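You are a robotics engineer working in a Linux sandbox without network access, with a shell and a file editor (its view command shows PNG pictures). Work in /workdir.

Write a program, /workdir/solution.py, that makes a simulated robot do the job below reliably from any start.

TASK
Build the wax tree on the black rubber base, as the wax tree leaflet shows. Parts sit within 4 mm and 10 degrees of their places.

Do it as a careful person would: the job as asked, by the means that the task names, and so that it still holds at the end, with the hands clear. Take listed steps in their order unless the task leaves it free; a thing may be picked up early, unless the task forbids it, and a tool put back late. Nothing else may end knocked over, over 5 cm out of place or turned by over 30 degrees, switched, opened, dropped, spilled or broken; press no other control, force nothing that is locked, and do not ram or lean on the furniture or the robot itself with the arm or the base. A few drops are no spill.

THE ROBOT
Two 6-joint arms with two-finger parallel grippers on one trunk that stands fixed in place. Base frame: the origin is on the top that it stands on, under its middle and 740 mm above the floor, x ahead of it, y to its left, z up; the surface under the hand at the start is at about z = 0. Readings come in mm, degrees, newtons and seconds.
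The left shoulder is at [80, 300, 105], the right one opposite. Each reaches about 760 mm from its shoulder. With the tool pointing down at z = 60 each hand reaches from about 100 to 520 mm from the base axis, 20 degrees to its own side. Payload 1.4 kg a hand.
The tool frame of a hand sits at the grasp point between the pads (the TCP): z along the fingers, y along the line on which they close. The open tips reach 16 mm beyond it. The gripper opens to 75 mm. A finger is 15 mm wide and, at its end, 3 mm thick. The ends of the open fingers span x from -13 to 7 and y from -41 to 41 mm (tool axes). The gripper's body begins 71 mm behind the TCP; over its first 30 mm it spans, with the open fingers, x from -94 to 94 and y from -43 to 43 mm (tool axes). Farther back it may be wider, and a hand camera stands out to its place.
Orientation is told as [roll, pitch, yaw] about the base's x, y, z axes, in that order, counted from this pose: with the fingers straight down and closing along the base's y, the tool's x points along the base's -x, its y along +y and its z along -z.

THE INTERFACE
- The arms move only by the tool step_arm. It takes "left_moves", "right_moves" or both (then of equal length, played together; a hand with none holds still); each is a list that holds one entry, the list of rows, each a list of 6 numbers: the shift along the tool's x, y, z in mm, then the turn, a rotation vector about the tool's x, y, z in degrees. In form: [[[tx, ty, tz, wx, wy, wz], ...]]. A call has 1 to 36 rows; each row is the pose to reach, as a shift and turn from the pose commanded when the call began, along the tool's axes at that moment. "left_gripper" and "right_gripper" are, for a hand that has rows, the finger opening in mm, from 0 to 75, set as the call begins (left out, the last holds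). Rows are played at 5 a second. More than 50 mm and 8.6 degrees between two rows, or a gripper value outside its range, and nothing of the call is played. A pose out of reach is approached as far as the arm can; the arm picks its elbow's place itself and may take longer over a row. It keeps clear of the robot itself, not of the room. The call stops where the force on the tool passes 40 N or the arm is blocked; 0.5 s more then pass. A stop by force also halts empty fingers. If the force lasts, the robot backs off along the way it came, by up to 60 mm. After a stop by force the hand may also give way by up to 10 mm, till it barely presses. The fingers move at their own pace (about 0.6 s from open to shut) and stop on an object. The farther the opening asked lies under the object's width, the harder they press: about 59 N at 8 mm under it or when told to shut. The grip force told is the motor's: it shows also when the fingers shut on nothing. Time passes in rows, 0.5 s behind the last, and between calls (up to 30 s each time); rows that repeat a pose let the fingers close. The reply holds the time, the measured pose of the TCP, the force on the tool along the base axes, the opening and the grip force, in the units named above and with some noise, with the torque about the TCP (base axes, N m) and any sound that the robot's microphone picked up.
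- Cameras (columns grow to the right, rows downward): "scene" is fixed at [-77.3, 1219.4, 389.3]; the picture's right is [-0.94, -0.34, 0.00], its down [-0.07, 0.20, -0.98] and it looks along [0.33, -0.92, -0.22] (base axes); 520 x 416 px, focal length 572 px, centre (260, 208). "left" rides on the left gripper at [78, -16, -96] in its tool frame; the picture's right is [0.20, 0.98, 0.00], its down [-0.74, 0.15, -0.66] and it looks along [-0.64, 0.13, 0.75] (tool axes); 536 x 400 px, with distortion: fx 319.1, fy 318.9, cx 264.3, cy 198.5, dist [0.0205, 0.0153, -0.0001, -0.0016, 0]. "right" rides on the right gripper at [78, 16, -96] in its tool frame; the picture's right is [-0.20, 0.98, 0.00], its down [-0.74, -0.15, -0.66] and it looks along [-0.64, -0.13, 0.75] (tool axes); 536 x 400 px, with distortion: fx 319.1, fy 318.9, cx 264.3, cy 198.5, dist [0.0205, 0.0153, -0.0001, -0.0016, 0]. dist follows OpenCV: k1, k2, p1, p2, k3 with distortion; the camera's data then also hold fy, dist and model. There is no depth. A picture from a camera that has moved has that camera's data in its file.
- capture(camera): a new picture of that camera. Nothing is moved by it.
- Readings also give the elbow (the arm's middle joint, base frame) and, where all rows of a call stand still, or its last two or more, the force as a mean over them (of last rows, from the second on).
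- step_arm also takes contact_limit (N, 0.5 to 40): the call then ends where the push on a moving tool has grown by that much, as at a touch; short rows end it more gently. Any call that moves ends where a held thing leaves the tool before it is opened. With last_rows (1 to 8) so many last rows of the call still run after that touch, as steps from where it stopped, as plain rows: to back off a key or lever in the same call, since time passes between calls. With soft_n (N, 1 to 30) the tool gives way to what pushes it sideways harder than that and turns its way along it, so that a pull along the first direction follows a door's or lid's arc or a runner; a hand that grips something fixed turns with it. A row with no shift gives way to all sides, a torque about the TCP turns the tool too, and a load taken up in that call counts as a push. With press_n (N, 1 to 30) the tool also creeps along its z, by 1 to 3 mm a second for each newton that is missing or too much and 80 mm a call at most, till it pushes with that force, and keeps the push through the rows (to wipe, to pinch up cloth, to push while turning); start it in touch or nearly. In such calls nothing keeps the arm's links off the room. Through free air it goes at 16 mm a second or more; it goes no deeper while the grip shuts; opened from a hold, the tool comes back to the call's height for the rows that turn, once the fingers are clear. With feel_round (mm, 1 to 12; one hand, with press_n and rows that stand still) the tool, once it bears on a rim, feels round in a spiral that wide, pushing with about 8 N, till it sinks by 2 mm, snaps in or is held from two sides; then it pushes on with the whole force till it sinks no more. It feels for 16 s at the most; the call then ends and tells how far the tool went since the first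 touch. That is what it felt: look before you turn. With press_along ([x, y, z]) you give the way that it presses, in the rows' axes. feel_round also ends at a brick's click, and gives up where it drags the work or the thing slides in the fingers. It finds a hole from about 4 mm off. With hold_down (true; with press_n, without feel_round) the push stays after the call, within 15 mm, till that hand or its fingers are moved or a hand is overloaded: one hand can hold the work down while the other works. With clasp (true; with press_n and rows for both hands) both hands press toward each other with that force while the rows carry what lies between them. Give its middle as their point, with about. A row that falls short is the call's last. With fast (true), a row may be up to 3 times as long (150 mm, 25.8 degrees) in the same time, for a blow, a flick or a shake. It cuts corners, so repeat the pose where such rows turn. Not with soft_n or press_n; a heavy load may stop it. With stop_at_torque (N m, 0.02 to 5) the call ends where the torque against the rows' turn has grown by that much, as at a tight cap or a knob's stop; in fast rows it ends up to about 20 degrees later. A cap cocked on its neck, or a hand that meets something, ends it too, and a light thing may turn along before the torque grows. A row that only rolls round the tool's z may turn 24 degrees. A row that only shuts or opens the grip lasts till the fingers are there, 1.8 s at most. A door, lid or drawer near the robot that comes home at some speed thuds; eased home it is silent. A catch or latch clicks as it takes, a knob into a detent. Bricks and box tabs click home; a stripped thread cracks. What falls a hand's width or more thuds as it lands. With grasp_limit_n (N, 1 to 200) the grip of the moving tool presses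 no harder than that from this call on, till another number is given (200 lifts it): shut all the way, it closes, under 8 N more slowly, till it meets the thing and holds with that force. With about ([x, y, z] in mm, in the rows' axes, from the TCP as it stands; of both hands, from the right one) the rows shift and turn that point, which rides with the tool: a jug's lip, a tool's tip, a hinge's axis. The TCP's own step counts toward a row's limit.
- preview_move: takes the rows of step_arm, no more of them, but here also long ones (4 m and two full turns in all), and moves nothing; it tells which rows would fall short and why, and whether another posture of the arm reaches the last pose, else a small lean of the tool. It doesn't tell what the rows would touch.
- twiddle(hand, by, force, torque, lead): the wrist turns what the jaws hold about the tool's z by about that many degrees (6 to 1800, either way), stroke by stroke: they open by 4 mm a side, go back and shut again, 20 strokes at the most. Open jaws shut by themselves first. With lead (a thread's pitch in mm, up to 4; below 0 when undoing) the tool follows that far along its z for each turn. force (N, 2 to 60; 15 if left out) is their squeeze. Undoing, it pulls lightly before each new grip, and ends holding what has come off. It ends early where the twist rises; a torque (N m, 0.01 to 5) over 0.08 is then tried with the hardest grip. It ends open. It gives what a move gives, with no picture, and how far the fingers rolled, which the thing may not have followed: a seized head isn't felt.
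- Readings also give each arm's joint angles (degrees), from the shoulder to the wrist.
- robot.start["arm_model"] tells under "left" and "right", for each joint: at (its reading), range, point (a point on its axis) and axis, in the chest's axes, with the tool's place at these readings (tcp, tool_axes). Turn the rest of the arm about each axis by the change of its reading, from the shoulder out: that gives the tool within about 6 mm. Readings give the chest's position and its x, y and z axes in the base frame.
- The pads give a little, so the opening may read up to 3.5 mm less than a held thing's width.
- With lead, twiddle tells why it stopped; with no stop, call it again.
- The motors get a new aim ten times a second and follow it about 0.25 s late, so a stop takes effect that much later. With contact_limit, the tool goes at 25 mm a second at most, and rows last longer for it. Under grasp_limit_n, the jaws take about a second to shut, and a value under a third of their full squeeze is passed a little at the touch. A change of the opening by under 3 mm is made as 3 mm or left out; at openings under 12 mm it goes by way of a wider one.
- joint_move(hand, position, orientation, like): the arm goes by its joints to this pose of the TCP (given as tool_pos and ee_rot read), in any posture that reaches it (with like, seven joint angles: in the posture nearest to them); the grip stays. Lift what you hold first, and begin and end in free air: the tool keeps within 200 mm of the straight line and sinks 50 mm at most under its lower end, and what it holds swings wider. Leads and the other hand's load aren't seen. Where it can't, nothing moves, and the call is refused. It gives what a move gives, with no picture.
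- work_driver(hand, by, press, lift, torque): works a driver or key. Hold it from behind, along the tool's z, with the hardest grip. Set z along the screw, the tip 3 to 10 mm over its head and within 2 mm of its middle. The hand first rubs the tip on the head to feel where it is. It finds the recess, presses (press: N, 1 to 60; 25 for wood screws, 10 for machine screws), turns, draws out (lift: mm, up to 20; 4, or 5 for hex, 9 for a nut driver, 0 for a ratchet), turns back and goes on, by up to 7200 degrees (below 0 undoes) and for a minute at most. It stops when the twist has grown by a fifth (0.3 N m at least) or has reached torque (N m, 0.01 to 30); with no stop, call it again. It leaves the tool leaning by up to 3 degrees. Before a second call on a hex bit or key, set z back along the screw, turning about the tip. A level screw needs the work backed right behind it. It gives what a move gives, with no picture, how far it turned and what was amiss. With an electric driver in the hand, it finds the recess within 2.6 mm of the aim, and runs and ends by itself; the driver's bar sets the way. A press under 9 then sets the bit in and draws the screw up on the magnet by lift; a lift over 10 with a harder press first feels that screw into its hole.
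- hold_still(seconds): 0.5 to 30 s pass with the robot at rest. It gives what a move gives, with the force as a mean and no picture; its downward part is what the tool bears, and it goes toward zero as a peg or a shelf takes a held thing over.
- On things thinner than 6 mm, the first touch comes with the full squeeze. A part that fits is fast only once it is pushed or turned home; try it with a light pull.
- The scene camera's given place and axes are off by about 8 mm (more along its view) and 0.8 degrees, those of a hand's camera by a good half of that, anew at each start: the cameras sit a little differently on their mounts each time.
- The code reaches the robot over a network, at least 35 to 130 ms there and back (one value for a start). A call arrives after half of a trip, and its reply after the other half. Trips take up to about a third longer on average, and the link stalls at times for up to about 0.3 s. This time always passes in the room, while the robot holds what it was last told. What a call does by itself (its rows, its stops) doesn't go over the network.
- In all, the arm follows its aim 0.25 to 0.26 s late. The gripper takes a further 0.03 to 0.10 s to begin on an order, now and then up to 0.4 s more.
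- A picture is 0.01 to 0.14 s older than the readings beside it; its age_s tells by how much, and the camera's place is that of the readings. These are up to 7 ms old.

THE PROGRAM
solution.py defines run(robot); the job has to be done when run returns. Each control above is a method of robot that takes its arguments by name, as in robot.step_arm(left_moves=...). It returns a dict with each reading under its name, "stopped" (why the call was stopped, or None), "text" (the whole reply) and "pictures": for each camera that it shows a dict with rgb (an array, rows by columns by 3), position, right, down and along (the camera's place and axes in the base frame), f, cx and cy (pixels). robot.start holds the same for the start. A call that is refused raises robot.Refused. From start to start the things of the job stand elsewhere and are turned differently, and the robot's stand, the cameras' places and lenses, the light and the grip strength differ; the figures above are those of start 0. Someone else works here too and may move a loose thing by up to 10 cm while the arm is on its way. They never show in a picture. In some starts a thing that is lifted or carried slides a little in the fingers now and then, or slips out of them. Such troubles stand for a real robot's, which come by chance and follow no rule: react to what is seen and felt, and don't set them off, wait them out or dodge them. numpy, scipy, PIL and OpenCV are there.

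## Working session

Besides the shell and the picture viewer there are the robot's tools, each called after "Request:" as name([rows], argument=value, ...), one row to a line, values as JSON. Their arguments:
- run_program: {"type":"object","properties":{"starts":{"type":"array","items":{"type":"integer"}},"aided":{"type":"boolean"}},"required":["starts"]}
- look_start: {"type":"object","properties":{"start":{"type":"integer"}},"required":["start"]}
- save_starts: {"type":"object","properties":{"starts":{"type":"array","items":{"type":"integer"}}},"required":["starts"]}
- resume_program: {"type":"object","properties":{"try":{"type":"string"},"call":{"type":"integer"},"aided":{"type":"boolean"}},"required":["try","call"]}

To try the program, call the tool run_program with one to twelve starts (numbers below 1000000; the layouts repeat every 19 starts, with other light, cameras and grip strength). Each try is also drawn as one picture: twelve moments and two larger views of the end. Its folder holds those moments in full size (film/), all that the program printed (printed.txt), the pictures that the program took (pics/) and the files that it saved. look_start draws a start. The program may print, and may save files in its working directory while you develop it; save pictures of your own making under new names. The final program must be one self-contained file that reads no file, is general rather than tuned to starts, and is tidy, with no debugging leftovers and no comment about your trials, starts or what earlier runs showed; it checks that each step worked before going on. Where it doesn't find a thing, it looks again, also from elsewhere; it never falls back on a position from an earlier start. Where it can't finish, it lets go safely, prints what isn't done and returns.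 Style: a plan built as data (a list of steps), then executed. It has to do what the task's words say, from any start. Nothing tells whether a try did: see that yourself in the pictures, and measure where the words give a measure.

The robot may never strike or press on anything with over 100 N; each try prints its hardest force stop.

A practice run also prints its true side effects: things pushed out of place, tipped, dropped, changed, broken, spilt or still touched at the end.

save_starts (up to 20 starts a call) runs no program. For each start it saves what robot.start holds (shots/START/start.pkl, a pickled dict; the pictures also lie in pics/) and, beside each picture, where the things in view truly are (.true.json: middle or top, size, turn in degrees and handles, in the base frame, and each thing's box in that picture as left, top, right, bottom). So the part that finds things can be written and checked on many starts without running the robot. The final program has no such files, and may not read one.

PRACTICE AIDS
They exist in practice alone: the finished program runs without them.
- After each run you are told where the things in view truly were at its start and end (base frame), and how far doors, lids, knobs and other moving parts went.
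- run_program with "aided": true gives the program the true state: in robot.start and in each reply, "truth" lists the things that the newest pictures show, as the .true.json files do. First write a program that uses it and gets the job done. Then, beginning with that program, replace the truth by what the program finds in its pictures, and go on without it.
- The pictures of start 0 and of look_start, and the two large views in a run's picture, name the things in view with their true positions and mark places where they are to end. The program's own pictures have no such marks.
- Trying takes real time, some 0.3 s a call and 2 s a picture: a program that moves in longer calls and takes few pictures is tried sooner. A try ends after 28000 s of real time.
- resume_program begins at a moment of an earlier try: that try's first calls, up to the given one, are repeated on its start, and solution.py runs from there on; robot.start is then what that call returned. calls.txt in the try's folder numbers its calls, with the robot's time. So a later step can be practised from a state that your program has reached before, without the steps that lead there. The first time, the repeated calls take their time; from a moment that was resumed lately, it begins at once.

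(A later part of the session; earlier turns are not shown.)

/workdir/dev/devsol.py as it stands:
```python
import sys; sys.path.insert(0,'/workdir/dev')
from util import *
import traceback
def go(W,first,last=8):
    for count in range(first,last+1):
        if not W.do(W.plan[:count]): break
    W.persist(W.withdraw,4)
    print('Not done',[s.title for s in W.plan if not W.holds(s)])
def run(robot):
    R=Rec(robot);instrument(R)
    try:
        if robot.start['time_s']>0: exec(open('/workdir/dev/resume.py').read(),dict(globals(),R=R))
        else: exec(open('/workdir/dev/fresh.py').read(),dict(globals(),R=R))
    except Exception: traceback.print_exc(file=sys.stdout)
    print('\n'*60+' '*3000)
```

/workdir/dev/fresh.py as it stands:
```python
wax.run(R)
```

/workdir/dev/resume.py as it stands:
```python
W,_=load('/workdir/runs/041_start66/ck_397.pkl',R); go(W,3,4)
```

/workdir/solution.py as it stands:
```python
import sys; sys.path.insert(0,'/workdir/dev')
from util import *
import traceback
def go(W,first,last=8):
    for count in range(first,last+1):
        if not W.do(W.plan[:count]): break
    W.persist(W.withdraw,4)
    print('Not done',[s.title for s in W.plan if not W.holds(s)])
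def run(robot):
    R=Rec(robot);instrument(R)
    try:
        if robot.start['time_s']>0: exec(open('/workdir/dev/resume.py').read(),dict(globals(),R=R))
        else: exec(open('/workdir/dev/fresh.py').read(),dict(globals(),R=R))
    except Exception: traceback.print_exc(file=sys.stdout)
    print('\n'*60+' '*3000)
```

```bash
cd /workdir; sed -n 1010,1460p dev/wax.py
```

```text
    def find_fingers(self, picture, arm):
        """Finds how a camera sits on its hand from the outline of the fingers."""
        pieces = [shape.points[piece] + side * arm.opening / 2 * Y for side, shape in FINGERS.items() for piece in shape.pieces]
        pose, rates = arm.tool.seen_from(arm.camera)
        roots = Solid('black', Shape([grid((-90, 5), (-80, 80), (-42, -100))]), pose)
        fit = picture.fit(Solid('black', Shape(pieces), pose), rates @ self.belief.spread @ rates.T, [roots], True)
        if fit and fit.share > 0.72:
            self.belief.measure(*self.learn(rates, fit, variance([0.3] * 3 + [0.25] * 3))[0])
            arm.finger_fits += 1

    def look(self, arm, explore=False, steady=()):
        """Takes a picture and brings the belief up to date; the steady things have just been seen by the other camera.
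        Tells for the things that it could judge whether they are there."""
        picture = self.capture(arm)
        if arm.finger_fits < 3 and arm.opening > 70:
            self.find_fingers(picture, arm)
        eye, oriented = arm.camera.place()[:3, 3], self.oriented(arm)
        ranges = {thing: norm(thing.middle() - eye) for thing in self.solids(arm)[1] if oriented or not thing.kind.foot}
        near = sorted((thing for thing in ranges if ranges[thing] < 450), key=ranges.get)[:None if explore else 16]
        near.sort(key=lambda thing: (not thing.proven, len(thing.misses), ranges[thing] / thing.kind.shape.radius ** 0.5))
        verdicts = {}
        for thing in near:
            movable = list(itertools.takewhile(lambda each: each not in steady and not verdicts.get(each), thing.stack()))
            verdict = self.track(picture, arm, thing, movable, any(verdicts.values()))
            if verdict is not None:
                verdicts[thing] = verdict
                self.judge(thing, verdict, eye)
            if verdict and not oriented:
                thing.note(self.bearings, eye)
        for older, thing in itertools.combinations(list(self.things), 2):
            double = thing.kind.colour == older.kind.colour and not thing.proven and not older.misses
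            if double and norm(thing.middle() - older.middle()) < 0.7 * older.kind.shape.radius:
                self.forget(thing)
        if oriented:
            hands, things = self.solids(arm)
            known = grown(picture.paint(hands + [solid for thing, solid in things.items() if not thing.misses]), 2)
            self.ground.note(picture, arm.camera.place(), known)
        if oriented and explore:
            self.discover(picture, arm, 1 - known)
            self.follow_base(picture, arm)
        return verdicts

    def judge(self, thing, seen, eye):
        """Notes whether a thing was seen. One that is missed from several sides is gone, unless what bears it has moved."""
        if seen:
            thing.misses.clear()
            thing.note(thing.sights, eye)
        elif not any(below.misses for below in thing.stack()[1:]):
            thing.note(thing.misses, eye)
            if len(thing.misses) > thing.proven + bool(thing.parent) and not self.borne(thing) and not isinstance(thing.parent, Tool):
                self.forget(thing)

    def follow_base(self, picture, arm):
        """If the base has turned up elsewhere, moves the tree there."""
        bases = self.loose('base')
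        if len(bases) < 2 or not bases[0].misses:
            return
        old, new = bases[0], bases[-1]
        new.pose = shift(new.pose[:3, 3] - old.pose[:3, 3]) @ old.pose
        for thing in sorted(self.borne(old), key=lambda thing: len(thing.stack())):
            thing.sights, thing.misses = [], []
            thing.loosen(self.jolt(thing) if thing.kind.foot else variance([0, 0, 0, 0, 0, 4]))
            if thing.parent is old:
                thing.parent = new
            elif not thing.kind.foot:
                self.turn_tier(picture, arm, thing)
        self.forget(old)

    def turn_tier(self, picture, arm, wheel):
        """Turns a wheel with its patterns till their colours agree with a picture."""
        tier = [wheel] + [thing for thing in self.things if thing.parent is wheel and thing.kind.foot]

        def agreement(yaw):
            pose = inv(arm.camera.place()) @ wheel.place() @ turn(yaw * Z) @ inv(wheel.place())
            solids = [Solid(thing.kind.colour, thing.kind.shape, pose @ thing.place()) for thing in tier]
            return sum(cv2.mean(picture.likeness[solid.colour], picture.paint([solid]))[0] for solid in solids) - abs(yaw) / 3000

        wheel.pose = wheel.pose @ turn(max(range(-180, 180, 4), key=agreement) * Z)

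    def hiding(self, arm, thing):
        """The solids that may hide some of a thing."""
        hands, things = self.solids(arm)
        solids = hands + [solid for other, solid in things.items() if other is not thing]
        place = thing.place()
        if thing.kind.foot and place[2, 3] < self.BOARD_TOP and not fallen(place):
            solids.append(Solid('wood', BOARD, inv(arm.camera.place()) @ shift(place[:3, 3] * [1, 1, 0])))
        return solids

    def track(self, picture, arm, thing, movable, anchored):
        """Fits a thing that may have moved with some of its stack. Gives whether it is there, or None if the picture
        cannot tell. Unless the picture is anchored by other things, the arm may be off as well."""
        kind = thing.kind
        pose, rates = thing.seen_from(arm.camera)
        solid, others = Solid(kind.colour, kind.shape, pose), self.hiding(arm, thing)
        watched = thing is arm.mate.held  # the camera that rides with it misjudges its distance alike each time
        doubt = watched * shift_variance(0.006 * arm.mate.camera.seen_from(thing)[0][:3, 3])
        spread, sight = rates @ self.belief.spread @ rates.T + doubt, inv(pose)[:3, 3]
        scale = picture.focal[0] / norm(sight)
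        fit = picture.fit(solid, spread, others, search=scale * (np.diag(spread) @ [1, 1, 1, 0.3, 0.3, 0]) ** 0.5 > 3)
        if fit is None or fit.count < max(0.45 * scale * kind.shape.radius, 14) and not watched:
            return None
        plain = fit.count > 1.2 * scale * kind.shape.radius and scale > 0.9
        jolts = {each: self.jolt(each) for each in movable} or ({thing: 30 * doubt} if watched and plain else {})
        if fit.share < 0.8:
            wide = 3 * spread + sum(rates[:, each.rows] @ jolt @ rates[:, each.rows].T for each, jolt in jolts.items())
            second = picture.fit(solid, wide, others, search=True)
            if second and second.share > max(0.5 + fit.share / 2, 0.78) and second.count > (0.5 if watched else 0.7) * fit.count:
                fit = second
            elif fit.share < 0.62 and plain and movable and self.respin(picture, thing, solid, wide, others):
                return self.track(picture, arm, thing, [], anchored)
        if fit.share < (0.62 if thing.proven else 0.75):
            return False if plain and fit.share < 0.5 else None
        floor = variance([0.05, 0.05, 0.05, 0.25, 0.25, 0.4 if kind.period else 1000]) + shift_variance(0.002 * sight)
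        thing.loosen(doubt)
        for boldness in 0.3, 1, 4:
            measurement, oddness = self.learn(rates, fit, floor)
            if oddness < 25:
                break
            if anchored and not jolts:
                return None
            for each, jolt in jolts.items():
                each.loosen(boldness * jolt)
            if not anchored:
                arm.tool.doubt()
            if not thing.proven:
                thing.sights.clear()
        self.belief.measure(*measurement)
        return True

    def respin(self, picture, thing, solid, spread, others):
        """Tries whether a part on the tree has spun in its seat, and if so turns it."""
        stride = thing.kind.period // 6 * isinstance(thing.parent, Thing)
        spin = variance([0, 0, 0, 3, 3, stride / 2])
        fits = [picture.fit(solid._replace(pose=solid.pose @ turn(k * stride * Z)), spread + spin, others, search=True)
                for k in range(-2, 4) if stride]
        best = max((fit for fit in fits if fit and fit.share > 0.85 and fit.count > 20), key=lambda fit: fit.count * fit.share ** 4, default=None)
        if best:
            thing.pose = thing.pose @ turn(six_of(inv(solid.pose) @ best.pose)[3:])
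            thing.loosen(spin + self.jolt(thing))
        return bool(best)

    def discover(self, picture, arm, free):
        """Tries to explain each patch of colour that no known thing accounts for."""
        for colour, mask in picture.masks.items():
            mask = cv2.morphologyEx(mask, cv2.MORPH_CLOSE, np.ones((9, 9))) if colour == 'black' else mask
            patches = cv2.morphologyEx(mask.astype(np.uint8) * free, cv2.MORPH_OPEN, np.ones((9, 9) if colour == 'black' else (1, 1)))
            boxes = cv2.connectedComponentsWithStats(patches)[2][1:]
            for box in sorted(boxes[boxes[:, 4] > 70].tolist(), key=lambda box: -box[4])[:8]:
                for score, name, pose in self.guesses(picture, arm, colour, (mask - 0.5) * free, box)[:2]:
                    if score > 0.5 and self.admit(picture, arm, name, pose, slanted(pose)):
                        break

    def resting_poses(self, kind):
        """The ways in which a kind stands or lies, or leans on something after a fall, each at many headings."""
        yield [shift(kind.foot * Z) @ turn(yaw * Z) for yaw in range(0, kind.period % 360 or 1, 12)]
        leaning = itertools.product((60, 90, 120) if kind.foot else (20, 60, 90, 120), range(0, kind.period or 1, 45))
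        for tilt, roll in {*kind.lying, *(leaning if self.losses and kind.lying else ())}:
            pose = turn(tilt * X) @ turn(roll * Z)
            pose[2, 3] = -carry(pose, kind.shape.points)[:, 2].min()
            yield [turn(yaw * Z) @ pose for yaw in range(0, 360, 15)]

    def guesses(self, picture, arm, colour, evidence, box):
        """For each way of resting, the pose that best explains a patch, as (score, name, pose); the best comes first."""
        camera, found = arm.camera.place(), []

        def put(pose, shape, pixel):
            middle, ray = carry(pose, shape.middle), camera[:3, :3] @ picture.ray(pixel)
            reach = np.clip((middle[2] - camera[2, 3]) / min(ray[2], -0.01), 60, 480)
            return shift((camera[:3, 3] + reach * ray - middle) * [1, 1, 0]) @ pose

        def slid(pose, shape):
            solid = Solid(colour, shape, inv(camera) @ pose)
            score, move = picture.match(solid, evidence, box)
            return score, put(pose, shape, picture.pixels(carry(solid.pose, shape.middle)) + move)

        centre = np.array(box[:2]) + np.array(box[2:4]) / 2
        if -430 * unit(camera[:3, :3] @ picture.ray(centre))[2] < camera[2, 3] - 30:
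            return found
        for name, kind in KINDS.items():
            for poses in self.resting_poses(kind) if kind.colour == colour else ():
                score, pose = max((slid(put(pose, kind.shape, centre), kind.shape) for pose in poses), key=lambda pair: pair[0])
                if score > 0.3:
                    score, pose = slid(pose, kind.shape)
                    found.append((score - 0.05 * slanted(pose), name, pose))
        return sorted(found, key=lambda guess: -guess[0])

    def admit(self, picture, arm, name, pose, rough):
        """Adds a thing if its outline fits near a guessed pose. After a rough guess, it starts over from that fit."""
        kind, camera = KINDS[name], arm.camera.place()
        resting = [9, 14, 14] if slanted(pose) else [0.15, 0.3, 0.3]
        thing = Thing(self.belief, name, pose, level_variance(pose, [4, 4, *resting, 10]))
        self.things.append(thing)
        seen, rates = thing.seen_from(arm.camera)
        sight, others = inv(seen)[:3, 3], self.hiding(arm, thing)
        sight = sight / (pose[2, :3] @ sight)
        height = pose[2, :3] @ (rates @ self.belief.spread @ rates.T)[:3, :3] @ pose[2, :3]
        spread = level_variance(pose, [2, 2, 0.1, resting[1] + 1, resting[2] + 1, 10]) + height * shift_variance(sight)
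        fit = picture.fit(Solid(kind.colour, kind.shape, seen), spread, others, search=True)
        scale = picture.focal[0] / norm(pose[:3, 3] - camera[:3, 3])
        if fit is None or rough or fit.share < 0.75 or fit.count < 1.1 * scale * kind.shape.radius:
            self.forget(thing)
            return bool(fit and rough) and self.admit(picture, arm, name, camera @ fit.pose, False)
        thing.loosen(level_variance(pose, [60, 60, 0, 0, 0, 20]))
        angle = 5 if slanted(pose) else 1
        floor = variance([0.3, 0.3, 0.3, angle, angle, 1 + angle if kind.period else 1000]) + shift_variance(2 * sight)
        self.belief.measure(*self.learn(rates, fit, floor)[0])
        thing.note(thing.sights, camera[:3, 3])
        return True


# ---------------------------------------------------------------- getting about

def posture(reach, height, yaw, tilt):
    return inverse(shift(reach * X) @ grasp_pose(height, yaw, tilt))


def view_postures():
    ahead = np.array([posture(*choice) for choice in grid(range(130, 560, 60), range(70, 330, 50), (-50, -25, 0, 25, 50),
                                                           range(-20, 71, 15))])
    ahead = ahead[leeway(ahead) > 4]
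    swings = np.random.default_rng(0).uniform(0, 20, len(ahead))
    return np.vstack([ahead + np.outer(swings + first, SWING) for first in range(-120, 120, 20)])


TUCKED, ALOFT, VIEWS = posture(150, 180, 0, 14), posture(300, 340, 0, 55), view_postures()
MAST = np.array([(-0.25 * z, 0, z, 65) for z in range(20, 500, 60)])
COLUMNS = np.array([(x, y, z, 66) for x, y, _ in FEET.values() for z in (20, 60, 100)])
LINK_BALLS = np.array([(*np.maximum(1 - np.abs(np.arange(4) - at), 0), radius) for at, radius in  # as blends of the joints' places
                       [(0.6, 50), (0.8, 50), (1, 70), (1.2, 65), (1.4, 55), (1.6, 50), (1.8, 47), (2, 47), (2.5, 45), (3, 45)]])
HAND_BALLS = np.array([(85, 0, -100, 40), (35, 0, -110, 40), (-45, 0, -130, 55), (-85, 0, -166, 50)]
                      + [(x, side * y, z, r) for side in (-1, 1)
                         for x, y, z, r in [(-5, 38, -2, 32), (-20, 35, -45, 54), (-60, 30, -75, 55)]])
HAND_WIRE, FINGER_WIRES = HAND.wire(30), {side: shape.wire(14) for side, shape in FINGERS.items()}
TABLE = grid(range(0, 620, 40), range(-480, 740, 40), [20])


def hand_wire(opening):
    return np.vstack([HAND_WIRE] + [wire + side * opening / 2 * Y for side, wire in FINGER_WIRES.items()])


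class Pilot(World):
    """Moves the arms clear of all things, and points their cameras."""

    LEAFLET_FOOT = 460  # till the leaflet is found, it is taken to stand right behind the parts and all across the table
    OTHER_JOB = (300, 450)  # tall things may stand this far ahead, and this far to the right of the base
    MOST_VIEWS = 45

    def __init__(self, robot):
        super().__init__(robot)
        self.dice = np.random.default_rng(0)

    @staticmethod
    def arm_balls(arm, joints=None):
        joints = arm.joints if joints is None else joints
        links = LINK_BALLS[:, :4] @ carry(arm.foot.place(), forward(joints)[1])
        return np.r_[np.c_[links, LINK_BALLS[:, 4]], np.c_[carry(arm.poses(joints), HAND_BALLS[:, :3]), HAND_BALLS[:, 3]]]

    def obstacles(self, skipped=()):
        return np.vstack([MAST, COLUMNS] + [thing.balls() for thing in self.things if thing not in skipped])

    def load_balls(self, arm):
        balls = np.vstack([np.zeros((0, 4))] + [thing.balls() for thing in self.load(arm)])
        return np.c_[carry(inv(arm.tool.place()), balls[:, :3]), balls[:, 3]]

    def clearance(self, arm, joints, opening, balls, load=True):
        """For each posture, the distance of hand, load and forearm from the nearest of some balls; 60 at the most."""
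        local = carry(inv(arm.poses(joints)), balls[:, :3])
        near = (np.abs(local - [-8, 0, -75]) - balls[:, 3:] < [172, 130, 185]).all(-1)
        points, gaps = local[near], np.full(near.shape, np.inf)
        folded = np.c_[points[:, 0], np.abs(points[:, 1]) - opening / 2, points[:, 2]]
        from_fingers = np.maximum(FINGERS[1].distance(folded), norm(np.maximum(folded * [1, -1, 1] - [6.4, 0, 15], 0), axis=1))
        gaps[near] = np.min([from_fingers, HAND.distance(points)]
                            + [norm(points - ball[:3], axis=1) - ball[3] for ball in self.load_balls(arm) if load], axis=0)
        knots = carry(arm.foot.place(), forward(joints)[1])
        for ball in LINK_BALLS:
            gaps = np.minimum(gaps, cdist(ball[:4] @ knots, balls[:, :3]) - ball[4])
        return np.minimum((gaps - balls[:, 3]).min(1), 60)

    def corners(self, arm, joints, opening, load=True):
        balls = [ball[:3] + ball[3] * np.r_[np.eye(3), -np.eye(3)] for ball in self.load_balls(arm) if load]
        return carry(arm.poses(joints), np.vstack([hand_wire(opening)] + balls))

    def room(self, corners):
        """How far hands are from the leaflet, from where the next job may be, and from the robot's back."""
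        x, y, z = np.moveaxis(corners, -1, 0)
        leaflet = (corners - self.LEAFLET_FOOT * X) @ SHEET[:3, 2]
        for found in self.loose('leaflet')[-1:]:
            leaflet = LEAFLET.distance(carry(inv(found.pose), corners.reshape(-1, 3))).reshape(x.shape)
        base = max([thing.pose[1, 3] for thing in self.loose('base')], default=FEET['left'][1])
        other_job = np.maximum(self.OTHER_JOB[0] - x, y - base + self.OTHER_JOB[1])
        return np.minimum(np.minimum(leaflet, other_job), x + 120).min(-1)

    def route(self, arm, goal, opening, balls):
        """The postures through which the way to a goal is short and clear, and many postures along that way."""
        ends = np.array([arm.joints, goal])
        stops = [*ends, *arm.trail[-6:], *(TUCKED + np.outer(self.dice.uniform(0, 30) + np.arange(-105, 90, 30), SWING))]
        for joints in *ends, ends.mean(0):
            stops += [joints + share * (toward - joints) * (1 - SWING) for toward in (ALOFT, TUCKED) for share in (0.2, 0.5, 1)]
            stops += [raised(joints, 40), raised(joints, 100), joints + 20 * SWING, joints - 20 * SWING, joints - 15 * SHOULDER]
        stops = np.array(stops)
        counts = 2 + (norm((stops[:, None] - stops) * [1, 1, 1, 0.7, 0.5, 0.3], axis=-1) / 2).astype(int)

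        def margins(way):
            corners = self.corners(arm, way, opening)
            return np.c_[self.clearance(arm, way, opening, balls), corners[..., 2].min(1) - Ground.CLUTTER - 6,
                         self.room(corners), 4 * leeway(way)]

        def risk(way):
            left = margins(way)
            return np.inf if (left < least).any() else (np.maximum(28 - left[:, :3], 0) ** 2).sum() / 15

        costs, ways, least = counts + 5.0, {}, np.minimum(margins(ends).min(0), 12) - 4
        while True:
            before, legs, last = dijkstra(costs, indices=0, return_predecessors=True)[1], [], 1
            if before[last] < 0:
                raise Trouble(f'the {arm.side} arm has no free way')
            while last:
                legs.insert(0, (before[last], last))
                last = before[last]
            if all(leg in ways for leg in legs):
                return [stops[last] for _, last in legs], np.vstack([ways[leg] for leg in legs])
            for leg in set(legs) - set(ways):
                ways[leg] = np.linspace(*stops[list(leg)], counts[leg])
                costs[leg] += risk(ways[leg])

    def drive(self, arm, goal, opening=None):
        """Takes an arm to a posture, round the things and the other arm."""
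        balls = np.r_[self.obstacles(self.load(arm)), self.arm_balls(arm.mate)]
        for joints in self.route(arm, goal, max(arm.opening, opening or 0), balls)[0]:
            arm.trail.append(arm.joints)
            arm.glide(joints, opening)

    def travel(self, arm, goal, opening=None):
        """Takes an arm to a posture; the other arm folds up and swings aside first if it is in the way."""
        other, width = arm.mate, max(arm.opening, opening or 0)
        way = np.vstack([self.route(arm, goal, width, self.obstacles(self.load(arm)))[1], raised(goal, -50)])

        def gap(joints):
            return self.clearance(arm, way, width, self.arm_balls(other, joints)).min()

        if gap(other.joints) < 50:
            self.drive(other, max(TUCKED + np.outer([0, 30, 60, 90], SWING) * np.sign(other.stand[1, 3]), key=gap))
        self.drive(arm, goal, opening)

    @staticmethod
    def in_sight(arm, views, points, radius):
        """For each posture and point: whether a ball there is in plain view past the open fingers, and the way to it."""
        cameras, lens = arm.poses(views) @ arm.camera.pose, arm.lens
        back = inv(arm.camera.pose)
        hand = [Solid('black', shape, back @ shift(side * 37.5 * Y)) for side, shape in FINGERS.items()]
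        free = cv2.distanceTransform(np.pad(1 - lens.paint(hand + [Solid('black', PALM, back)]), 1), cv2.DIST_L2, 3)
        seen = carry(inv(cameras).astype(np.float32), points.astype(np.float32))
        pixels = seen[..., :2] / np.maximum(seen[..., 2:], 1) * lens.focal + lens.centre + 1
        column, row = np.moveaxis(np.clip(pixels, 0, lens.size + 1).astype(int), -1, 0)
        return free[row, column] * seen[..., 2] > radius * lens.focal[0], points - cameras[:, None, :3, 3]

    def coverage(self, arm, views, things):
        """How well, from 0 to 1, each posture shows each spot of the table, and each of some things from a new side."""
        plain, ways = self.in_sight(arm, views, np.vstack([TABLE] + [thing.middle() for thing in things]), 22)
        far = norm(ways, axis=-1)
        shares = plain * np.clip((420 - far) / 130, 0, 1) * np.clip(-2.5 * ways[..., 2] / far - 0.8, 0, 1)
        for i, thing in enumerate(things, len(TABLE)):
            for before in thing.misses + thing.sights * (not thing.checked) if self.oriented(arm) else self.bearings:
                shares[:, i] *= ways[:, i] @ before < (Thing.APART - 0.02) * far[:, i]
        return shares

    def best_view(self, arm, views, merits, balls):
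        """The posture of the highest merit that is well clear of all things and has a way to it, and that merit."""
        for batch in np.array_split(np.argsort(-merits)[:1500], 15):
            corners = self.corners(arm, views[batch], 75)
            clear = (self.clearance(arm, views[batch], 75, balls) > 40) & (self.room(corners) > 25)
            for i in batch[clear & (corners[..., 2].min(1) > 85) & (merits[batch] > 0)][:1]:
                with suppress(Trouble):
                    self.route(arm, views[i], 75, balls)
                    return merits[i], views[i]
        return 0, None

    def survey(self, found, views=MOST_VIEWS):
        """Looks over the table till `found()` holds and no thing is in doubt; first where things were lost or are known to be."""
        fresh = np.ones(len(TABLE))
        for _ in range(views):
            doubtful = [thing for thing in self.things if (thing.misses or not thing.checked) and len(thing.misses) < 3
                        and not isinstance(thing.parent, Tool) and not any(below.misses for below in thing.stack()[1:])]
            if found() and not any(thing.proven for thing in doubtful) and all(map(self.oriented, self.arms)):
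                break
            landmarks = [thing for thing in self.things if thing.proven and not thing.kind.foot]
            anchors = self.losses or [thing.middle() for thing in self.things if thing.proven] or [self.arms[0].tool.place()[:3, 3]]
            away = norm((TABLE[:, None] - anchors)[..., :2], axis=-1).min(1)
            weights = np.r_[fresh / (1 + (away / 130) ** 4) * (not found()), [3 + 12 * thing.proven for thing in doubtful]]
            options = []
            for arm in self.arms if self.loose('base') else self.arms[:1]:
                stride = norm((VIEWS - arm.joints) * [1, 1, 1, 0.5, 0.5, 0.3], axis=1)
                some = (stride > 12) & (self.dice.random(len(VIEWS)) < 0.33)
                if self.oriented(arm):
                    merits = self.coverage(arm, VIEWS[some], doubtful) @ weights * (0.3 if arm.held else 1)
                else:
                    merits = self.coverage(arm, VIEWS[some], landmarks)[:, len(TABLE):].sum(1) * 30
                balls = np.r_[self.obstacles(self.load(arm)), self.arm_balls(arm.mate, TUCKED)]
                options.append((*self.best_view(arm, VIEWS[some], merits / (1 + (stride[some] / 70) ** 2), balls), arm))
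            merit, view, arm = max(options, key=lambda option: option[0])
            if not merit:
                break
            self.travel(arm, view, None if arm.held else 75)
            covered = self.coverage(arm, arm.joints[None], doubtful)[0] * self.oriented(arm)
            verdicts, eye = self.look(arm, explore=True), arm.camera.place()[:3, 3]
            fresh *= 1 - 0.8 * covered[:len(TABLE)]
            for thing in itertools.compress(doubtful, covered[len(TABLE):] > 0.5):
                if thing.parent:  # it may be hidden by the rest of the tree
                    thing.note(thing.misses or thing.sights, eye)
                elif thing not in verdicts:
                    self.judge(thing, False, eye)
        for thing in [thing for thing in self.things if not thing.proven]:
            self.forget(thing)

    def watch(self, arm, point, goal):
        """Brings the other camera to where it sees a point from the side while an arm works there; gives its arm or none."""
        other = arm.mate
        views = np.vstack([other.joints, VIEWS])
        plain, ways = (a[:, 0] for a in self.in_sight(other, views, point[None], 42))
        far, sight = norm(ways, axis=1), unit(point - (arm.poses(goal) @ arm.camera.pose)[:3, 3])
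        merits = plain * norm(np.cross(unit(ways), sight), axis=1) ** 2 / np.maximum(far, 220)
        solids = [solid._replace(pose=arm.poses(goal) @ inv(arm.tool.place()) @ solid.pose) for solid in arm.solids()]
        solids += [Solid('', thing.kind.shape, thing.place()) for thing in self.things if thing is not arm.held]
        for spot in point, point + 12 * Z:
            hidden = np.zeros(plain.sum(), bool)
            for _, shape, pose in solids:
                hidden |= np.isfinite(shape.hit(carry(inv(pose), spot), -unit(ways[plain]) @ pose[:3, :3]))
            merits[plain] *= 1 - 0.5 * hidden
        merits /= 1 + norm(views - other.joints, axis=1) ** 0.5 / 25
        balls = np.r_[self.obstacles(), self.arm_balls(arm), self.arm_balls(arm, goal)]
        merit, view = self.best_view(other, views, merits, balls)
        if merit and norm(view - other.joints) > 0:
            self.drive(other, view, 75)
        return [other] if merit else []


# ---------------------------------------------------------------- picking and putting

Transfer = namedtuple('Transfer', 'cost arm thing grasp width seat', defaults=[None] * 5)
NO_TRANSFER = Transfer(np.inf)
Offset = namedtuple('Offset', 'beside height tilt twist')


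def cheapest(transfers):
    return min(transfers, key=lambda transfer: transfer.cost, default=NO_TRANSFER)


class Seat(namedtuple('Seat', 'parent pose play datum tenant', defaults=[180, None, None])):
    """Where a part belongs: a pose on another thing or on the table, and the twist that it may have there.
    With a datum, the pose counts as if the parent were in line with that thing. A tenant has to be moved out first."""
```

```bash
cd /workdir; sed -n 1460,1830p dev/wax.py
```

```text
    @property
    def fineness(self):
        """The twist to aim for."""
        return 0.3 + self.play / 6

    def place(self):
        below = self.parent.place() if self.parent else np.eye(4)
        twist = Seat(None, below).offset(self.datum).twist if self.datum else 0
        return below @ turn(twist * Z) @ self.pose

    def turns(self, thing):
        """The seats in which a thing looks as it does in this one; if it sits there already, the nearest alone."""
        seats = [self._replace(pose=self.pose @ turn(yaw * Z)) for yaw in range(0, 360, thing.kind.period or 20)]
        if self.parent and thing.parent is self.parent:
            return [min(seats, key=lambda seat: norm(seat.pose - thing.pose))]
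        return seats

    def offset(self, thing):
        pose = inv(self.place()) @ thing.place()
        return Offset(norm(pose[:2, 3]), pose[2, 3], lean(pose), wrap(heading(pose[:3, 0]), thing.kind.period or 1))

    def midway(self, thing):
        """The place between a thing in this seat and where it should be."""
        return thing.place() @ motion(six_of(inv(thing.place()) @ self.turns(thing)[0].place()) / 2)

    def distance(self, thing):
        return norm(np.multiply(self.offset(thing), [1, 1, 0.1, 0.1]))

    def has_home(self, thing):
        """Whether a thing is all the way in, however it is twisted."""
        beside, height, tilt, _ = self.offset(thing)
        return max(beside, abs(height)) < 2.5 and tilt < 18

    def holds(self, thing):
        """Whether a thing sits within the 4 mm and 10 degrees that are asked for."""
        beside, height, tilt, twist = self.offset(thing)
        return np.hypot(beside, height) < 4 and max(tilt, abs(twist)) < 10


class Fitter(Pilot):
    """Takes parts and sets them into their seats."""

    AWKWARD = 90  # a transfer that costs more may be better made by way of the table
    WIDE, NARROW = 24, 12  # how much wider than a part the fingers open
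    SQUEEZE, TOUCH = 30, 4  # N
    CREEP = [0.2, 0.05, 0.2, 0.4, 1, 0.4]  # how a part may shift between the pads as it is pulled or pushed

    def hold_costs(self, arm, poses, opening, balls):
        """How awkward it is to work in each pose; infinite where it can't be done."""
        joints = arm.solve(poses)
        costs, left = np.full(poses.shape[:-2], np.inf), leeway(joints)
        can = left > 4
        if can.any():
            clear, corners = self.clearance(arm, joints[can], opening, balls, False), self.corners(arm, joints[can], opening, False)
            berths = np.minimum(5 - hand_wire(opening)[:, 2] / 3, 12)  # the tips are guided more finely than the rest
            scrape = (self.ground.height(corners, berths) - corners[..., 2]).max(1)
            body, elbow = carry(poses[can], HAND.points)[..., 2].min(1), joints[can][:, 2]
            wants = np.maximum([9 - clear, 4.5 - clear, scrape, scrape - 5, 40 - body, 25 - self.room(corners), 80 - elbow], 0)
            cost = (30 / left[can] + [1 / 3, 10, 1 / 3, 4, 1 / 60, 1 / 15, 1 / 150] @ wants ** 2
                    + 3 * (norm(poses[can][:, :3, 3] - arm.stand[:3, 3], axis=1) / 400) ** 4)
            costs[can] = np.where((clear > 1) & (body > 2), cost, np.inf)
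        return costs

    def gape(self, thing, width):
        return width + (self.NARROW if thing.parent or fallen(thing.pose) else self.WIDE)

    @staticmethod
    def grips(kind, place):
        """For each way to grip a part at a place: the width, the tool's poses, and how awkward each of them is.
        With the camera tilted far up, the part hides its own lower end."""
        for grip in kind.grips:
            headings = grip.headings or heading(place[2]) + np.arange(0, 360, 180 if fallen(place) else 10)
            yaws, tilts = grid(headings, range(-120, 121) if fallen(place) else range(-60, 76, 5)).T
            costs = grip.cost + np.minimum(((tilts - 22) / 14) ** 2, 25) + 2 * np.clip(-15 - tilts, 0, 25)
            yield grip.width, place @ grasp_pose(grip.height, yaws, tilts), costs

    @staticmethod
    def grabs(kind, place):
        """Like `grips`, for taking a fallen part from above at any angle, which is good enough to shift it."""
        points, choices = carry(place, kind.shape.wire(2)), grid((0, 180), range(-30, 31, 15))
        for slant, aside in grid(range(-75, 91, 15), (-5, 0, 5)):
            frame = shift(carry(place, kind.grips[0].height * Z)) @ turn((heading(place[:3, 2]) + slant) * Z) @ shift(aside * X)
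            along, across, _ = carry(inv(frame), points).T
            low, high = np.percentile(across[np.abs(along) < 6], [0, 100])
            poses = frame @ shift((low + high) / 2 * Y) @ grasp_pose(0, *choices.T)
            yield high - low, poses, abs(slant) / 8 + 2 * abs(aside) + (choices[:, 1] / 20) ** 2

    def transfers(self, thing, place, seats, grips=None):
        """For each seat the easiest way to get a thing into it from a place with one grasp; the tips keep off the ground."""
        best, balls, heights = [NO_TRANSFER] * len(seats), self.obstacles([thing]), carry(place, thing.kind.shape.points)[:, 2]
        for arm, (width, poses, costs) in itertools.product(self.arms, grips or self.grips(thing.kind, place)):
            gape = self.gape(thing, width)
            tips = carry(poses, grid((-7, 7), (-gape / 2, gape / 2), [15.3]))[..., 2].min(1)
            rise = np.maximum(heights.min() + min(0.13 * np.ptp(heights), 3) - tips, 0)
            grasps = inv(place) @ (poses + np.multiply.outer(rise, shift(Z) - np.eye(4)))
            costs = np.where(np.abs(poses[:, 2, 1]) < 0.2, costs + rise + self.hold_costs(arm, place @ grasps, gape, balls), np.inf)
            for tried in thing.tries if np.allclose(place, thing.place()) else ():
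                alike = np.einsum('nij,ij->nj', grasps[:, :3, 1:3], tried[:3, 1:3]) ** 8
                costs += alike[:, 0] * (8 * alike[:, 1] + 30 * fallen(place))
            can = np.isfinite(costs)
            if can.any():
                best = [cheapest([rival, self.delivery(arm, thing, grasps[can], costs[can], width, seat)])
                        for rival, seat in zip(best, seats)]
        return best

    def delivery(self, arm, thing, grasps, costs, width, seat):
        """The best of some grasps for working at a seat."""
        turns, balls = seat.turns(thing), self.obstacles([thing, seat.tenant] + self.borne(thing))
        poses = np.array([turned.place() for turned in turns])[:, None] @ grasps
        costs = costs + self.hold_costs(arm, poses, width + self.NARROW, balls) + 40 * bool(seat.tenant)
        way, grasp = np.unravel_index(costs.argmin(), costs.shape)
        return Transfer(costs.min(), arm, thing, grasps[grasp], width, turns[way])

    def rests(self, thing, pose):
        """Seats on free spots of the table that have a thing as in a pose, but at all headings."""
        balls, shape = self.obstacles([thing] + self.borne(thing)), thing.kind.shape
        pose = shift(-np.r_[carry(pose, shape.middle)[:2], carry(pose, shape.points)[:, 2].min()]) @ pose
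        points, seats = Ground.POINTS, []
        space = np.min([self.ground.margins, self.room(points[:, None]) - 40,
                        (cdist(points, balls[:, :3]) - balls[:, 3]).min(1)], axis=0) - shape.radius
        merits = np.minimum(space, 60) - np.abs(points[:, 0] - 320) / 8 - norm(points - thing.middle(), axis=1) / 20
        for _ in range(6):
            if space.max() > 8:
                spot = points[space > 8][merits[space > 8].argmax()]
                seats += [Seat(None, shift(spot) @ turn(yaw * Z) @ pose) for yaw in range(0, 360, 30)]
                space[norm(points - spot, axis=1) < 100] = 0
        return seats

    def relay(self, thing, seats):
        """The transfer to the place on the table from which a thing is best brought to one of its seats."""
        kind, place = thing.kind, thing.place()

        def sequel(pose):
            if kind.foot:  # a pattern ends up on its face
                pose = shift([*pose[:2, 3], 3]) @ turn((heading(pose[:3, 2]) + 90) * Z) @ turn(90 * X)
            return min(cheapest(self.transfers(thing, pose, seats)).cost, 300) + 100 * bool(kind.foot and not fallen(place))

        firsts = self.transfers(thing, place, self.rests(thing, place), fallen(place) and self.grabs(kind, place))
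        return cheapest(first._replace(cost=first.cost + sequel(first.seat.pose)) for first in firsts if first.cost < np.inf)

    def servo(self, arm, look, goal, point, tolerance, patience=30):
        """Nudges an arm till `look()` shows it in the posture `goal()`. The tolerance widens as the tries go by."""
        least = np.inf
        for tries in range(patience):
            look()
            rates = arm.strictness(point, tolerance)
            error = norm(rates @ (goal() - arm.joints))
            least = min(least, error)
            if least > 3 + 40 / (1 + tries) and tries > 3:
                break
            if error < 1.3 + 1.5 * tries / patience or not arm.mend(goal(), rates):
                return
        raise Astray(f'the {arm.side} hand does not come to rest at its goal')

    def confirm(self, arms, *things):
        """Looks with some arms, makes sure that their pictures do not speak against some things, and gives all that they show."""
        judged, seen = [], []
        for arm in arms:
            verdicts = self.look(arm, steady=seen)
            judged += verdicts
            seen += filter(verdicts.get, verdicts)
        for thing in things:
            if thing not in seen and (thing in judged or thing not in self.things):
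                raise Trouble(f'the {thing.name} is not where it should be')
        return seen

    def eye(self, arms, target, *things):
        """Like `confirm`, but the target, or some of the stack that it belongs to, has to be seen."""
        if not any(seen.stack()[-1] is target.stack()[-1] for seen in self.confirm(arms, target, *things)):
            self.judge(target.stack()[-1], False, arms[0].camera.place()[:3, 3])
            raise Trouble(f'the {target.name} is not in sight')

    def shake(self, thing):
        """Allows for what a touch may have done to a thing and to all below it."""
        for each in thing.stack():
            each.loosen(self.jolt(each) * (0.05 if each.parent else 0.005))

    def approach(self, arm, thing, grasp, width):
        """Brings the open fingers down round a thing."""
        def goal(height):
            return raised(arm.solve(thing.place() @ grasp), height)

        thing.tries.append(grasp)
        self.travel(arm, goal(65), self.gape(thing, width))
        for look, height in (self.confirm, 32), (self.eye, 3):
            look([arm], thing)
            arm.glide(goal(height), pace=0.6)

    def seize(self, arm, thing, grasp, width):
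        """Shuts the fingers on the thing between them; on the tree it does so gently. A fallen thing is tried even
        if something keeps the hand from the very spot, and it may swing round between the pads."""
        askew = fallen(thing.place())
        with suppress(Astray if askew else ()):
            self.servo(arm, lambda: self.confirm([arm], thing), lambda: arm.solve(thing.place() @ grasp), PINCH,
                       [0.4, 0.4, 1.5, 0.8, 0.8, 2] if thing.parent else [0.9, 0.9, 1.5, 2, 2, 3], 6 if askew else 30)
        arm.grip(0, grasp_limit_n=self.TOUCH if thing.parent else self.SQUEEZE)
        self.shake(thing)
        if not (2 if askew else width - 4) < arm.opening < width + 4:
            arm.grip(self.gape(thing, width))
            raise Trouble(f'the fingers did not close on the {thing.name}')
        thing.attach(arm.tool)
        arm.held, arm.deliveries = thing, 0
        thing.loosen(self.slide(thing, [1.5, 1.5, 1, 10, 5, 10] if askew else [0.4, 1.2, 0.4, 2, 1.5, 3]))
        self.confirm([arm], thing)

    def stem_is_free(self, arm):
        """Whether the lower end of the held pattern shows."""
        picture, colour = self.capture(arm), arm.held.kind.colour
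        end = picture.paint([Solid(colour, Shape([stem(5)]), arm.held.seen_from(arm.camera)[0])])
        return cv2.mean(picture.likeness[colour], end)[0] > 0.2

    def pick(self, arm, thing, grasp, width):
        """Takes a thing up. A slanted stem would jam in its hole, and one that brings its board along is put back."""
        home, plugged = Seat(thing.parent, thing.pose), thing.kind.foot and not fallen(thing.pose)
        self.approach(arm, thing, grasp, width)
        self.seize(arm, thing, grasp, width)
        if home.parent:
            arm.grip(0, grasp_limit_n=self.SQUEEZE)
        place, pivot = thing.place(), thing.kind.depth / 2 * Z
        if plugged and slanted(place):
            upright = shift(carry(place, pivot)) @ turn(heading(place[:3, 0]) * Z) @ shift(-pivot)
            arm.glide(raised(arm.solve(upright @ inv(thing.pose)), 1), pace=0.4, straight=True)
        below = arm.joints
        arm.lift(55)
        thing.loosen(self.slide(thing, self.CREEP))
        self.confirm([arm], thing)
        if plugged and arm.opening > 2 and not self.stem_is_free(arm):
            arm.glide(below, pace=0.3, straight=True)
            self.release(arm, home)
            raise Trouble(f'the {thing.name} sticks in its hole')

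    def move(self, arm, thing, grasp, width, seat):
        self.pick(arm, thing, grasp, width)
        self.deliver(arm, [seat])

    def straighten(self, arm, thing, grasp, width, seat):
        """Turns a part in its seat till it is in line, unless a close look shows that it is."""
        self.approach(arm, thing, inv(thing.place()) @ seat.midway(thing) @ grasp if thing.kind.foot else grasp, width)
        self.confirm([arm], thing)
        if abs(seat.offset(thing).twist) > seat.play:
            (self.square if thing.kind.foot else self.turn_back)(arm, thing, grasp, width, seat)
        self.leave([arm], thing)

    def square(self, arm, thing, grasp, width, seat):
        """Lets the pads bring a pattern into line without gripping it."""
        self.servo(arm, lambda: self.look(arm), lambda: arm.solve(seat.place() @ grasp), PINCH, [0.6, 0.6, 1.5, 1.5, 1.5, 1.5])
        for opening in width + 4, width, width + 4, self.gape(thing, width):
            arm.grip(opening, grasp_limit_n=self.TOUCH)
        thing.pose = seat.pose
        thing.loosen(2 * self.jolt(thing))

    def turn_back(self, arm, thing, grasp, width, seat):
        self.seize(arm, thing, grasp, width)
        place = shift(Z / 2) @ seat.place()
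        with suppress(Trouble):
            self.servo(arm, lambda: self.look(arm), lambda: arm.solve(place @ inv(thing.pose)), thing.pose[:3, 3],
                       [0.5, 0.5, 1, 0.6, 0.6, seat.fineness])
        self.release(arm, seat)

    def deliver(self, arm, seats):
        """Brings the held thing to the easiest of some seats. If this grasp is no good for that, it goes on the table."""
        thing = arm.held

        def best(choices):
            return cheapest(self.delivery(arm, thing, inv(thing.pose)[None], 0, arm.opening, seat) for seat in choices)

        arm.deliveries += 1 + len(thing.misses)
        transfer = best(seats if arm.deliveries < 4 else [])
        for pose in [np.eye(4)] * (not thing.kind.foot) + [thing.place(), FINGERS_DOWN @ thing.pose]:
            if transfer.cost > self.AWKWARD and arm.deliveries > 1:
                transfer = cheapest([transfer, best(self.rests(thing, pose))])
        if transfer.cost == np.inf:
            raise Trouble(f'the {thing.name} sits badly in the hand')
        if transfer.seat.parent:
            self.put(arm, transfer.seat)
        else:
            self.lay(arm, transfer.seat)

    def release(self, arm, seat):
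        """Lets go in two stages, so that the part sinks into its seat between the pads."""
        thing = arm.held
        for opening in arm.opening + np.array([3.3, self.NARROW]):
            arm.grip(opening)
        arm.held = None
        thing.attach(seat.parent)
        thing.pose = shift((seat.pose - thing.pose)[2, 3] * Z) @ thing.pose
        thing.loosen(variance([0.3, 0.3, 2, 3, 3, 3] if seat.parent else [1.5, 1.5, 1.5, 3, 3, 3]))

    def leave(self, arms, thing):
        """Takes the first arm's open hand off a part on the tree, and sees how the part sits."""
        self.shake(thing.parent)
        self.confirm(arms)
        arms[0].lift(50)
        self.shake(thing)
        for below in thing.stack()[1:-1]:
            below.come_to_rest()
        self.eye(arms, thing.parent, thing)

    def lose(self, arm, seats):
        """Gives up the thing that has left a hand. If it was over a seat, it is looked for there first."""
        thing, arm.held = arm.held, None
        for seat in sorted(seats, key=lambda seat: seat.distance(thing))[:1]:
            if seat.offset(thing).beside < 5:
                thing.attach(seat.parent)
                thing.pose, thing.misses = seat.pose, [Z]
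                return
        self.forget(thing)

    def lay(self, arm, seat):
        """Lays the held thing down on the table."""
        self.travel(arm, raised(arm.solve(seat.pose @ inv(arm.held.pose)), 45))
        self.look(arm)
        arm.glide(raised(arm.solve(seat.pose @ inv(arm.held.pose)), 2), pace=0.4, straight=True)
        arm.held.tries.clear()
        self.release(arm, seat)
        arm.lift(55)
        self.look(arm)

    def put(self, arm, seat):
        """Lines the held part up over its seat, lowers it well into it, and lets go. The tree is loose and bears no push."""
        thing, depth = arm.held, arm.held.kind.depth

        def tip():
            return thing.pose[:3, 3]

        def entry():
            return arm.solve(seat.place() @ shift((depth - 1) * Z) @ inv(thing.pose))

        def gap():
            """How far over the rim the part is lined up; the longer the arm's lever, the more its nudges stray."""
            return max(arm.rates(tip())[2, 1] ** 2 / 12, 3)

        def hover(extra=0):
            return entry() + SHOULDER * (1 + gap() + extra) / arm.rates(tip())[2, 1]

        def height():
            return seat.offset(thing).height

        def look():
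            self.eye(eyes, seat.parent, thing)

        def feel():
            thing.loosen(self.slide(thing, self.CREEP))
            self.shake(seat.parent)
            look()

        def enter():
            self.servo(arm, look, hover, tip(), [0.25, 0.25, gap() / 2, 1.3, 1.3, seat.fineness])
            above, level = arm.joints, seat.place()
            for _ in range(3):
                arm.sink(tip(), height() - depth + 4.2)
                feel()
                beside = seat.offset(thing).beside
                tipped = lean(inv(level) @ seat.place()) * bool(thing.kind.foot)  # a stem on a cup's rim tips the wheel
                if height() < depth - max(1.5 + 2 * tipped, 2.5) and beside < 2.5:
                    return True
                if beside > (0.9 if height() > depth - 1.2 else 2.5) or tipped > 0.9:
                    break
            arm.nudge((above - arm.joints) * SHOULDER)
            feel()
            return False

        self.travel(arm, raised(entry(), 45))
        self.confirm([arm], thing, seat.parent)
        eyes = [arm] + self.watch(arm, carry(seat.place(), (depth + 5) * Z), entry())
        look()
        arm.glide(hover(gap()), pace=0.6, straight=True)
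        if not any(enter() for _ in range(4)):
            raise Trouble(f'the {thing.name} does not find its seat')
        for force in [] if thing.kind.foot else [0, 2, 6]:
```

```bash
cd /workdir; sed -n '1830,$p' dev/wax.py
```

```text
        for force in [] if thing.kind.foot else [0, 2, 6]:
            if height() < 3.5:
                break
            way = arm.rates(tip())[:3, 1]
            if not force and (height() - 2) * norm(way[:2]) < -way[2]:
                arm.sink(tip(), height() - 2)
            else:
                arm.press(raised(arm.joints, 1 - height()), tip(), force)
            feel()
        self.release(arm, seat)
        self.leave(eyes, thing)


# ---------------------------------------------------------------- the job

Step = namedtuple('Step', 'title part count level seats play')
Step.__doc__ = """Sets some parts of one kind. The seats are poses on the part of the trunk at that level, where the base is
at 0. A part that is twisted by more than the play gets straightened."""

CUPS = [spoke @ shift([0, CUP_CIRCLE, 3.4]) for spoke in SPOKES]
PLAN = [
    Step('set the sprue button into the base', 'button', 1, 0, [shift(8.1 * Z)], 60),
    Step('set the first wheel on the button', 'wheel', 1, 1, [shift(30 * Z) @ turn(yaw * Z) for yaw in range(0, 72, 6)], 8),
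    Step('set the rings into the first wheel', 'ring', 5, 2, CUPS, 7),
    Step('set the second wheel on the first', 'wheel', 1, 2, [shift(46 * Z)], 4),
    Step('set the crescents into the second wheel', 'crescent', 5, 3, CUPS, 7),
    Step('set the third wheel on the second', 'wheel', 1, 3, [shift(46 * Z)], 4),
    Step('set the drops into the third wheel', 'drop', 5, 4, CUPS, 7),
    Step('set the star on top', 'star', 1, 4, [shift(46 * Z) @ spoke for spoke in SPOKES], 7),
]


class Builder(Fitter):
    """Works through a plan, and sets right what goes wrong on the way."""

    SPARE_TRIES, TOUCH_UPS, DEAD_ENDS = 25, 2, 3

    def __init__(self, robot, plan):
        super().__init__(robot)
        self.plan, self.touch_ups, self.dead_ends, self.reopened = plan, Counter(), Counter(), set()

    def trunk(self):
        """The base and the parts that are stacked on its axis, from below."""
        bases = sorted(self.loose('base'), key=lambda base: (len(self.borne(base)), len(base.sights)))[-1:]
        parts = [thing for base in bases for thing in self.borne(base) if not thing.kind.foot]
        return bases + sorted(parts, key=lambda thing: len(thing.stack()))

    def seats(self, step):
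        """A step's seats. All along the trunk they are in line with the first wheel."""
        trunk = self.trunk()
        return [Seat(parent, pose, step.play, trunk[2] if step.count == 1 and step.level > 2 else None)
                for parent in trunk[step.level:][:1] for pose in step.seats]

    def cover(self, step):
        """The parts of the trunk that lie over a step's parts."""
        return self.trunk()[step.level + 1 + (step.count == 1):]

    def sitting(self, step):
        """The parts that a step has set so far, with their seats."""
        seats = self.seats(step)
        return {thing: min(seats, key=lambda seat: seat.distance(thing))
                for thing in self.things if seats and thing.parent is seats[0].parent and thing.name == step.part}

    def free(self, step):
        taken = self.sitting(step).values()
        return [seat for seat in self.seats(step) if len(taken) < step.count and not any(seat.pose is each.pose for each in taken)]

    def holds(self, step):
        return sum(seat.holds(thing) for thing, seat in self.sitting(step).items()) == step.count

    def askew(self, step):
        """The parts of a step that are worth setting right, with their seats. One that is not home gets twice the tries,
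        and one that is out of bounds is worth taking a single part off the tree again."""
        cover = self.cover(step)
        if cover and (self.borne(cover[0]) or step.title in self.reopened or self.holds(step)):
            return {}
        return {thing: seat for thing, seat in self.sitting(step).items()
                if self.touch_ups[thing] < self.TOUCH_UPS * (abs(seat.offset(thing).twist) > step.play if seat.has_home(thing) else 2)}

    def supply(self, step):
        """The parts off the tree that may serve in a step. A wheel that bears patterns belongs to their tier."""
        patterns = [each.part for each in self.plan if each.level == step.level + 1]
        things = [thing for thing in self.things if thing.name == step.part and thing.proven and not thing.stack()[1:]]
        return ([thing for thing in things if any(each.name in patterns for each in self.borne(thing))]
                or [thing for thing in things if not self.borne(thing)])

    def missing(self, steps):
        """What has yet to be found for some steps."""
        wanted = Counter(['base'] + [step.part for step in steps for _ in range(step.count)])
        return wanted - Counter(thing.name for thing in self.things if thing.proven and (thing.parent or not thing.misses))

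    def outlook(self, step, seat):
        """How awkward the patterns of the later steps will be if this step's part goes into a seat."""
        cost = 0
        for later in self.plan:
            if later.count > 1 and self.loose(later.part):
                parts = sorted(self.loose(later.part), key=lambda thing: thing.pose[0, 3])
                thing, tier = parts[len(parts) // 2], seat.pose @ shift(46 * (later.level - step.level - 1) * Z)
                transfers = self.transfers(thing, thing.pose, [Seat(seat.parent, tier @ pose) for pose in later.seats])
                cost += sum(min(transfer.cost, 60) ** 2 / 30 for transfer in transfers)
        return cost

    def rescue(self, step, thing):
        """The next transfer for a part that is hard to bring. It may go by way of the table, or another may make room for it."""
        sitting, free = self.sitting(step), self.free(step)
        moves = {tenant: cheapest(self.transfers(tenant, tenant.place(), free)) for tenant in sitting}
        seats = free + [seat._replace(tenant=tenant) for tenant, seat in sitting.items() if moves[tenant].cost < self.AWKWARD]
        best = cheapest(self.transfers(thing, thing.place(), seats) + [self.relay(thing, seats)])
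        return moves.get(best.seat and best.seat.tenant, best)

    def choose(self, step):
        """The next transfer: the easiest where there is a choice, and the hardest first where all have to be made."""
        things = self.supply(step)
        best = cheapest(self.rescue(step, thing) for thing in things if thing.kind.foot and fallen(thing.pose))
        if best.cost < np.inf:
            return best
        table = [self.transfers(thing, thing.place(), self.free(step)) for thing in things]
        by_seat, by_thing = ([best for best in map(cheapest, rows) if best.cost < self.AWKWARD] for rows in (zip(*table), table))
        if not by_seat:
            return cheapest(self.rescue(step, thing) for thing in things)
        if step.count > 1:
            return max(by_seat + by_thing, key=lambda transfer: transfer.cost)
        return min(by_seat, key=lambda transfer: transfer.cost + (len(by_seat) > 1 and self.outlook(step, transfer.seat)))

    def places_for(self, thing, steps):
        return [seat for step in steps if thing in self.supply(step) and not self.cover(step) for seat in self.free(step)]

    def removal(self):
        """The transfer that takes the top of the trunk down to the table."""
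        top = self.trunk()[-1]
        return cheapest(self.transfers(top, top.place(), self.rests(top, np.eye(4))))

    def bring(self, step):
        """Brings one of a step's parts; what covers its seats has to come off first."""
        transfer = NO_TRANSFER
        if self.supply(step) and self.cover(step):
            transfer = self.removal()
        elif self.supply(step) and self.free(step):
            transfer = self.choose(step)
        if transfer.cost == np.inf:
            self.dead_ends[step.title] += 1
            raise Trouble(f'no way is seen to {step.title}')
        self.move(*transfer[1:])

    def touch_up(self, step):
        """Makes a move to set one of a step's parts right, if that is called for and can be done. Tells whether it did."""
        for thing, seat in self.askew(step).items():
            if self.cover(step):
                self.reopened.add(step.title)
                transfer = self.removal()
                if transfer.cost < self.AWKWARD:
                    self.move(*transfer[1:])
                return True
            home, place, grips = seat.has_home(thing), thing.place(), None
            if home and thing.kind.foot:
                place = seat.midway(thing)
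                grips = [next(self.grips(thing.kind, place))]
            transfer, = self.transfers(thing, place, [seat], grips)
            if transfer.cost < (self.AWKWARD if home and seat.holds(thing) else np.inf):
                self.touch_ups[thing] += 1
                (self.straighten if home else self.move)(*transfer[1:])
                return True
        return False

    def advance(self, steps):
        """Makes the next move that some steps need. Tells whether they need none."""
        due = [step for step in steps if len(self.sitting(step)) < step.count][:1]
        for arm in self.arms:
            if arm.held:
                self.deliver(arm, self.places_for(arm.held, due))
                return False
        for step in steps:
            if step in due:
                self.bring(step)
                return False
            if self.touch_up(step):
                return False
        return True

    def recover(self):
        """Gets the hands clear after a mishap, feels whether they still hold anything, and looks for what is gone."""
        for arm in self.arms:
            if arm.held:
                arm.grip(0)
                arm.held.loosen(self.jolt(arm.held))
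                if arm.opening < 2:
                    self.lose(arm, self.places_for(arm.held, self.plan))
            balls = self.obstacles(self.load(arm))
            if self.clearance(arm, arm.joints[None], arm.opening, balls)[0] < 15 or arm.tool.place()[2, 3] < 70:
                arm.lift(45)
            arm.settle()
            self.look(arm, explore=True)
        self.survey(lambda: not self.missing(self.plan), self.MOST_VIEWS // 5)

    def persist(self, action, tries):
        """Repeats an action till it succeeds, and recovers from its troubles. Tells whether it did."""
        for _ in range(tries):
            try:
                if action():
                    return True
            except (Trouble, self.robot.Refused) as trouble:
                print(f'Trying again: {trouble}.')
                with suppress(Trouble, self.robot.Refused):
                    self.recover()
        return False

    def take_stock(self):
        self.survey(lambda: self.loose('leaflet') and not self.missing(self.plan))
        return not self.missing(self.plan)

    def do(self, steps):
        """Does the last of some steps, and sees to it that the earlier ones still hold."""
        def attempt():
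            hopeful = [step for step in steps if self.dead_ends[step.title] < self.DEAD_ENDS]
            self.survey(lambda: not self.missing(hopeful), self.MOST_VIEWS // (3 if any(map(self.supply, hopeful)) else 1))
            if not self.missing(self.plan):
                self.losses.clear()
            return self.advance(hopeful)

        return self.persist(attempt, steps[-1].count + self.SPARE_TRIES)

    def withdraw(self):
        """Puts down what a hand still holds, and folds the arms."""
        for arm in self.arms:
            if arm.held:
                self.deliver(arm, [])
            self.travel(arm, TUCKED)
        return True

    def build(self):
        """Gives the steps that are not done."""
        for arm in self.arms:
            arm.settle()
            self.look(arm, explore=True)
        self.persist(self.take_stock, 3)
        for count in range(1, len(self.plan) + 1):
            if not self.do(self.plan[:count]):
                break
        self.persist(self.withdraw, 4)
        return [step for step in self.plan if not self.holds(step)]


def run(robot):
    undone = Builder(robot, PLAN).build()
    for step in undone:
        print(f'Not done: {step.title}.')
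    if not undone:
        print('The wax tree stands as the leaflet shows it.')
```

```bash
cd /workdir; cmp solution.py dev/devsol.py; cp -r src src_044; cp dev/wax.py solution.py; cp dev/wax.py final_candidate_1.py; python3 -c "import solution"; grep -n -E "open\(|pickle|truth|imwrite" solution.py
```

```text
(no output)
```

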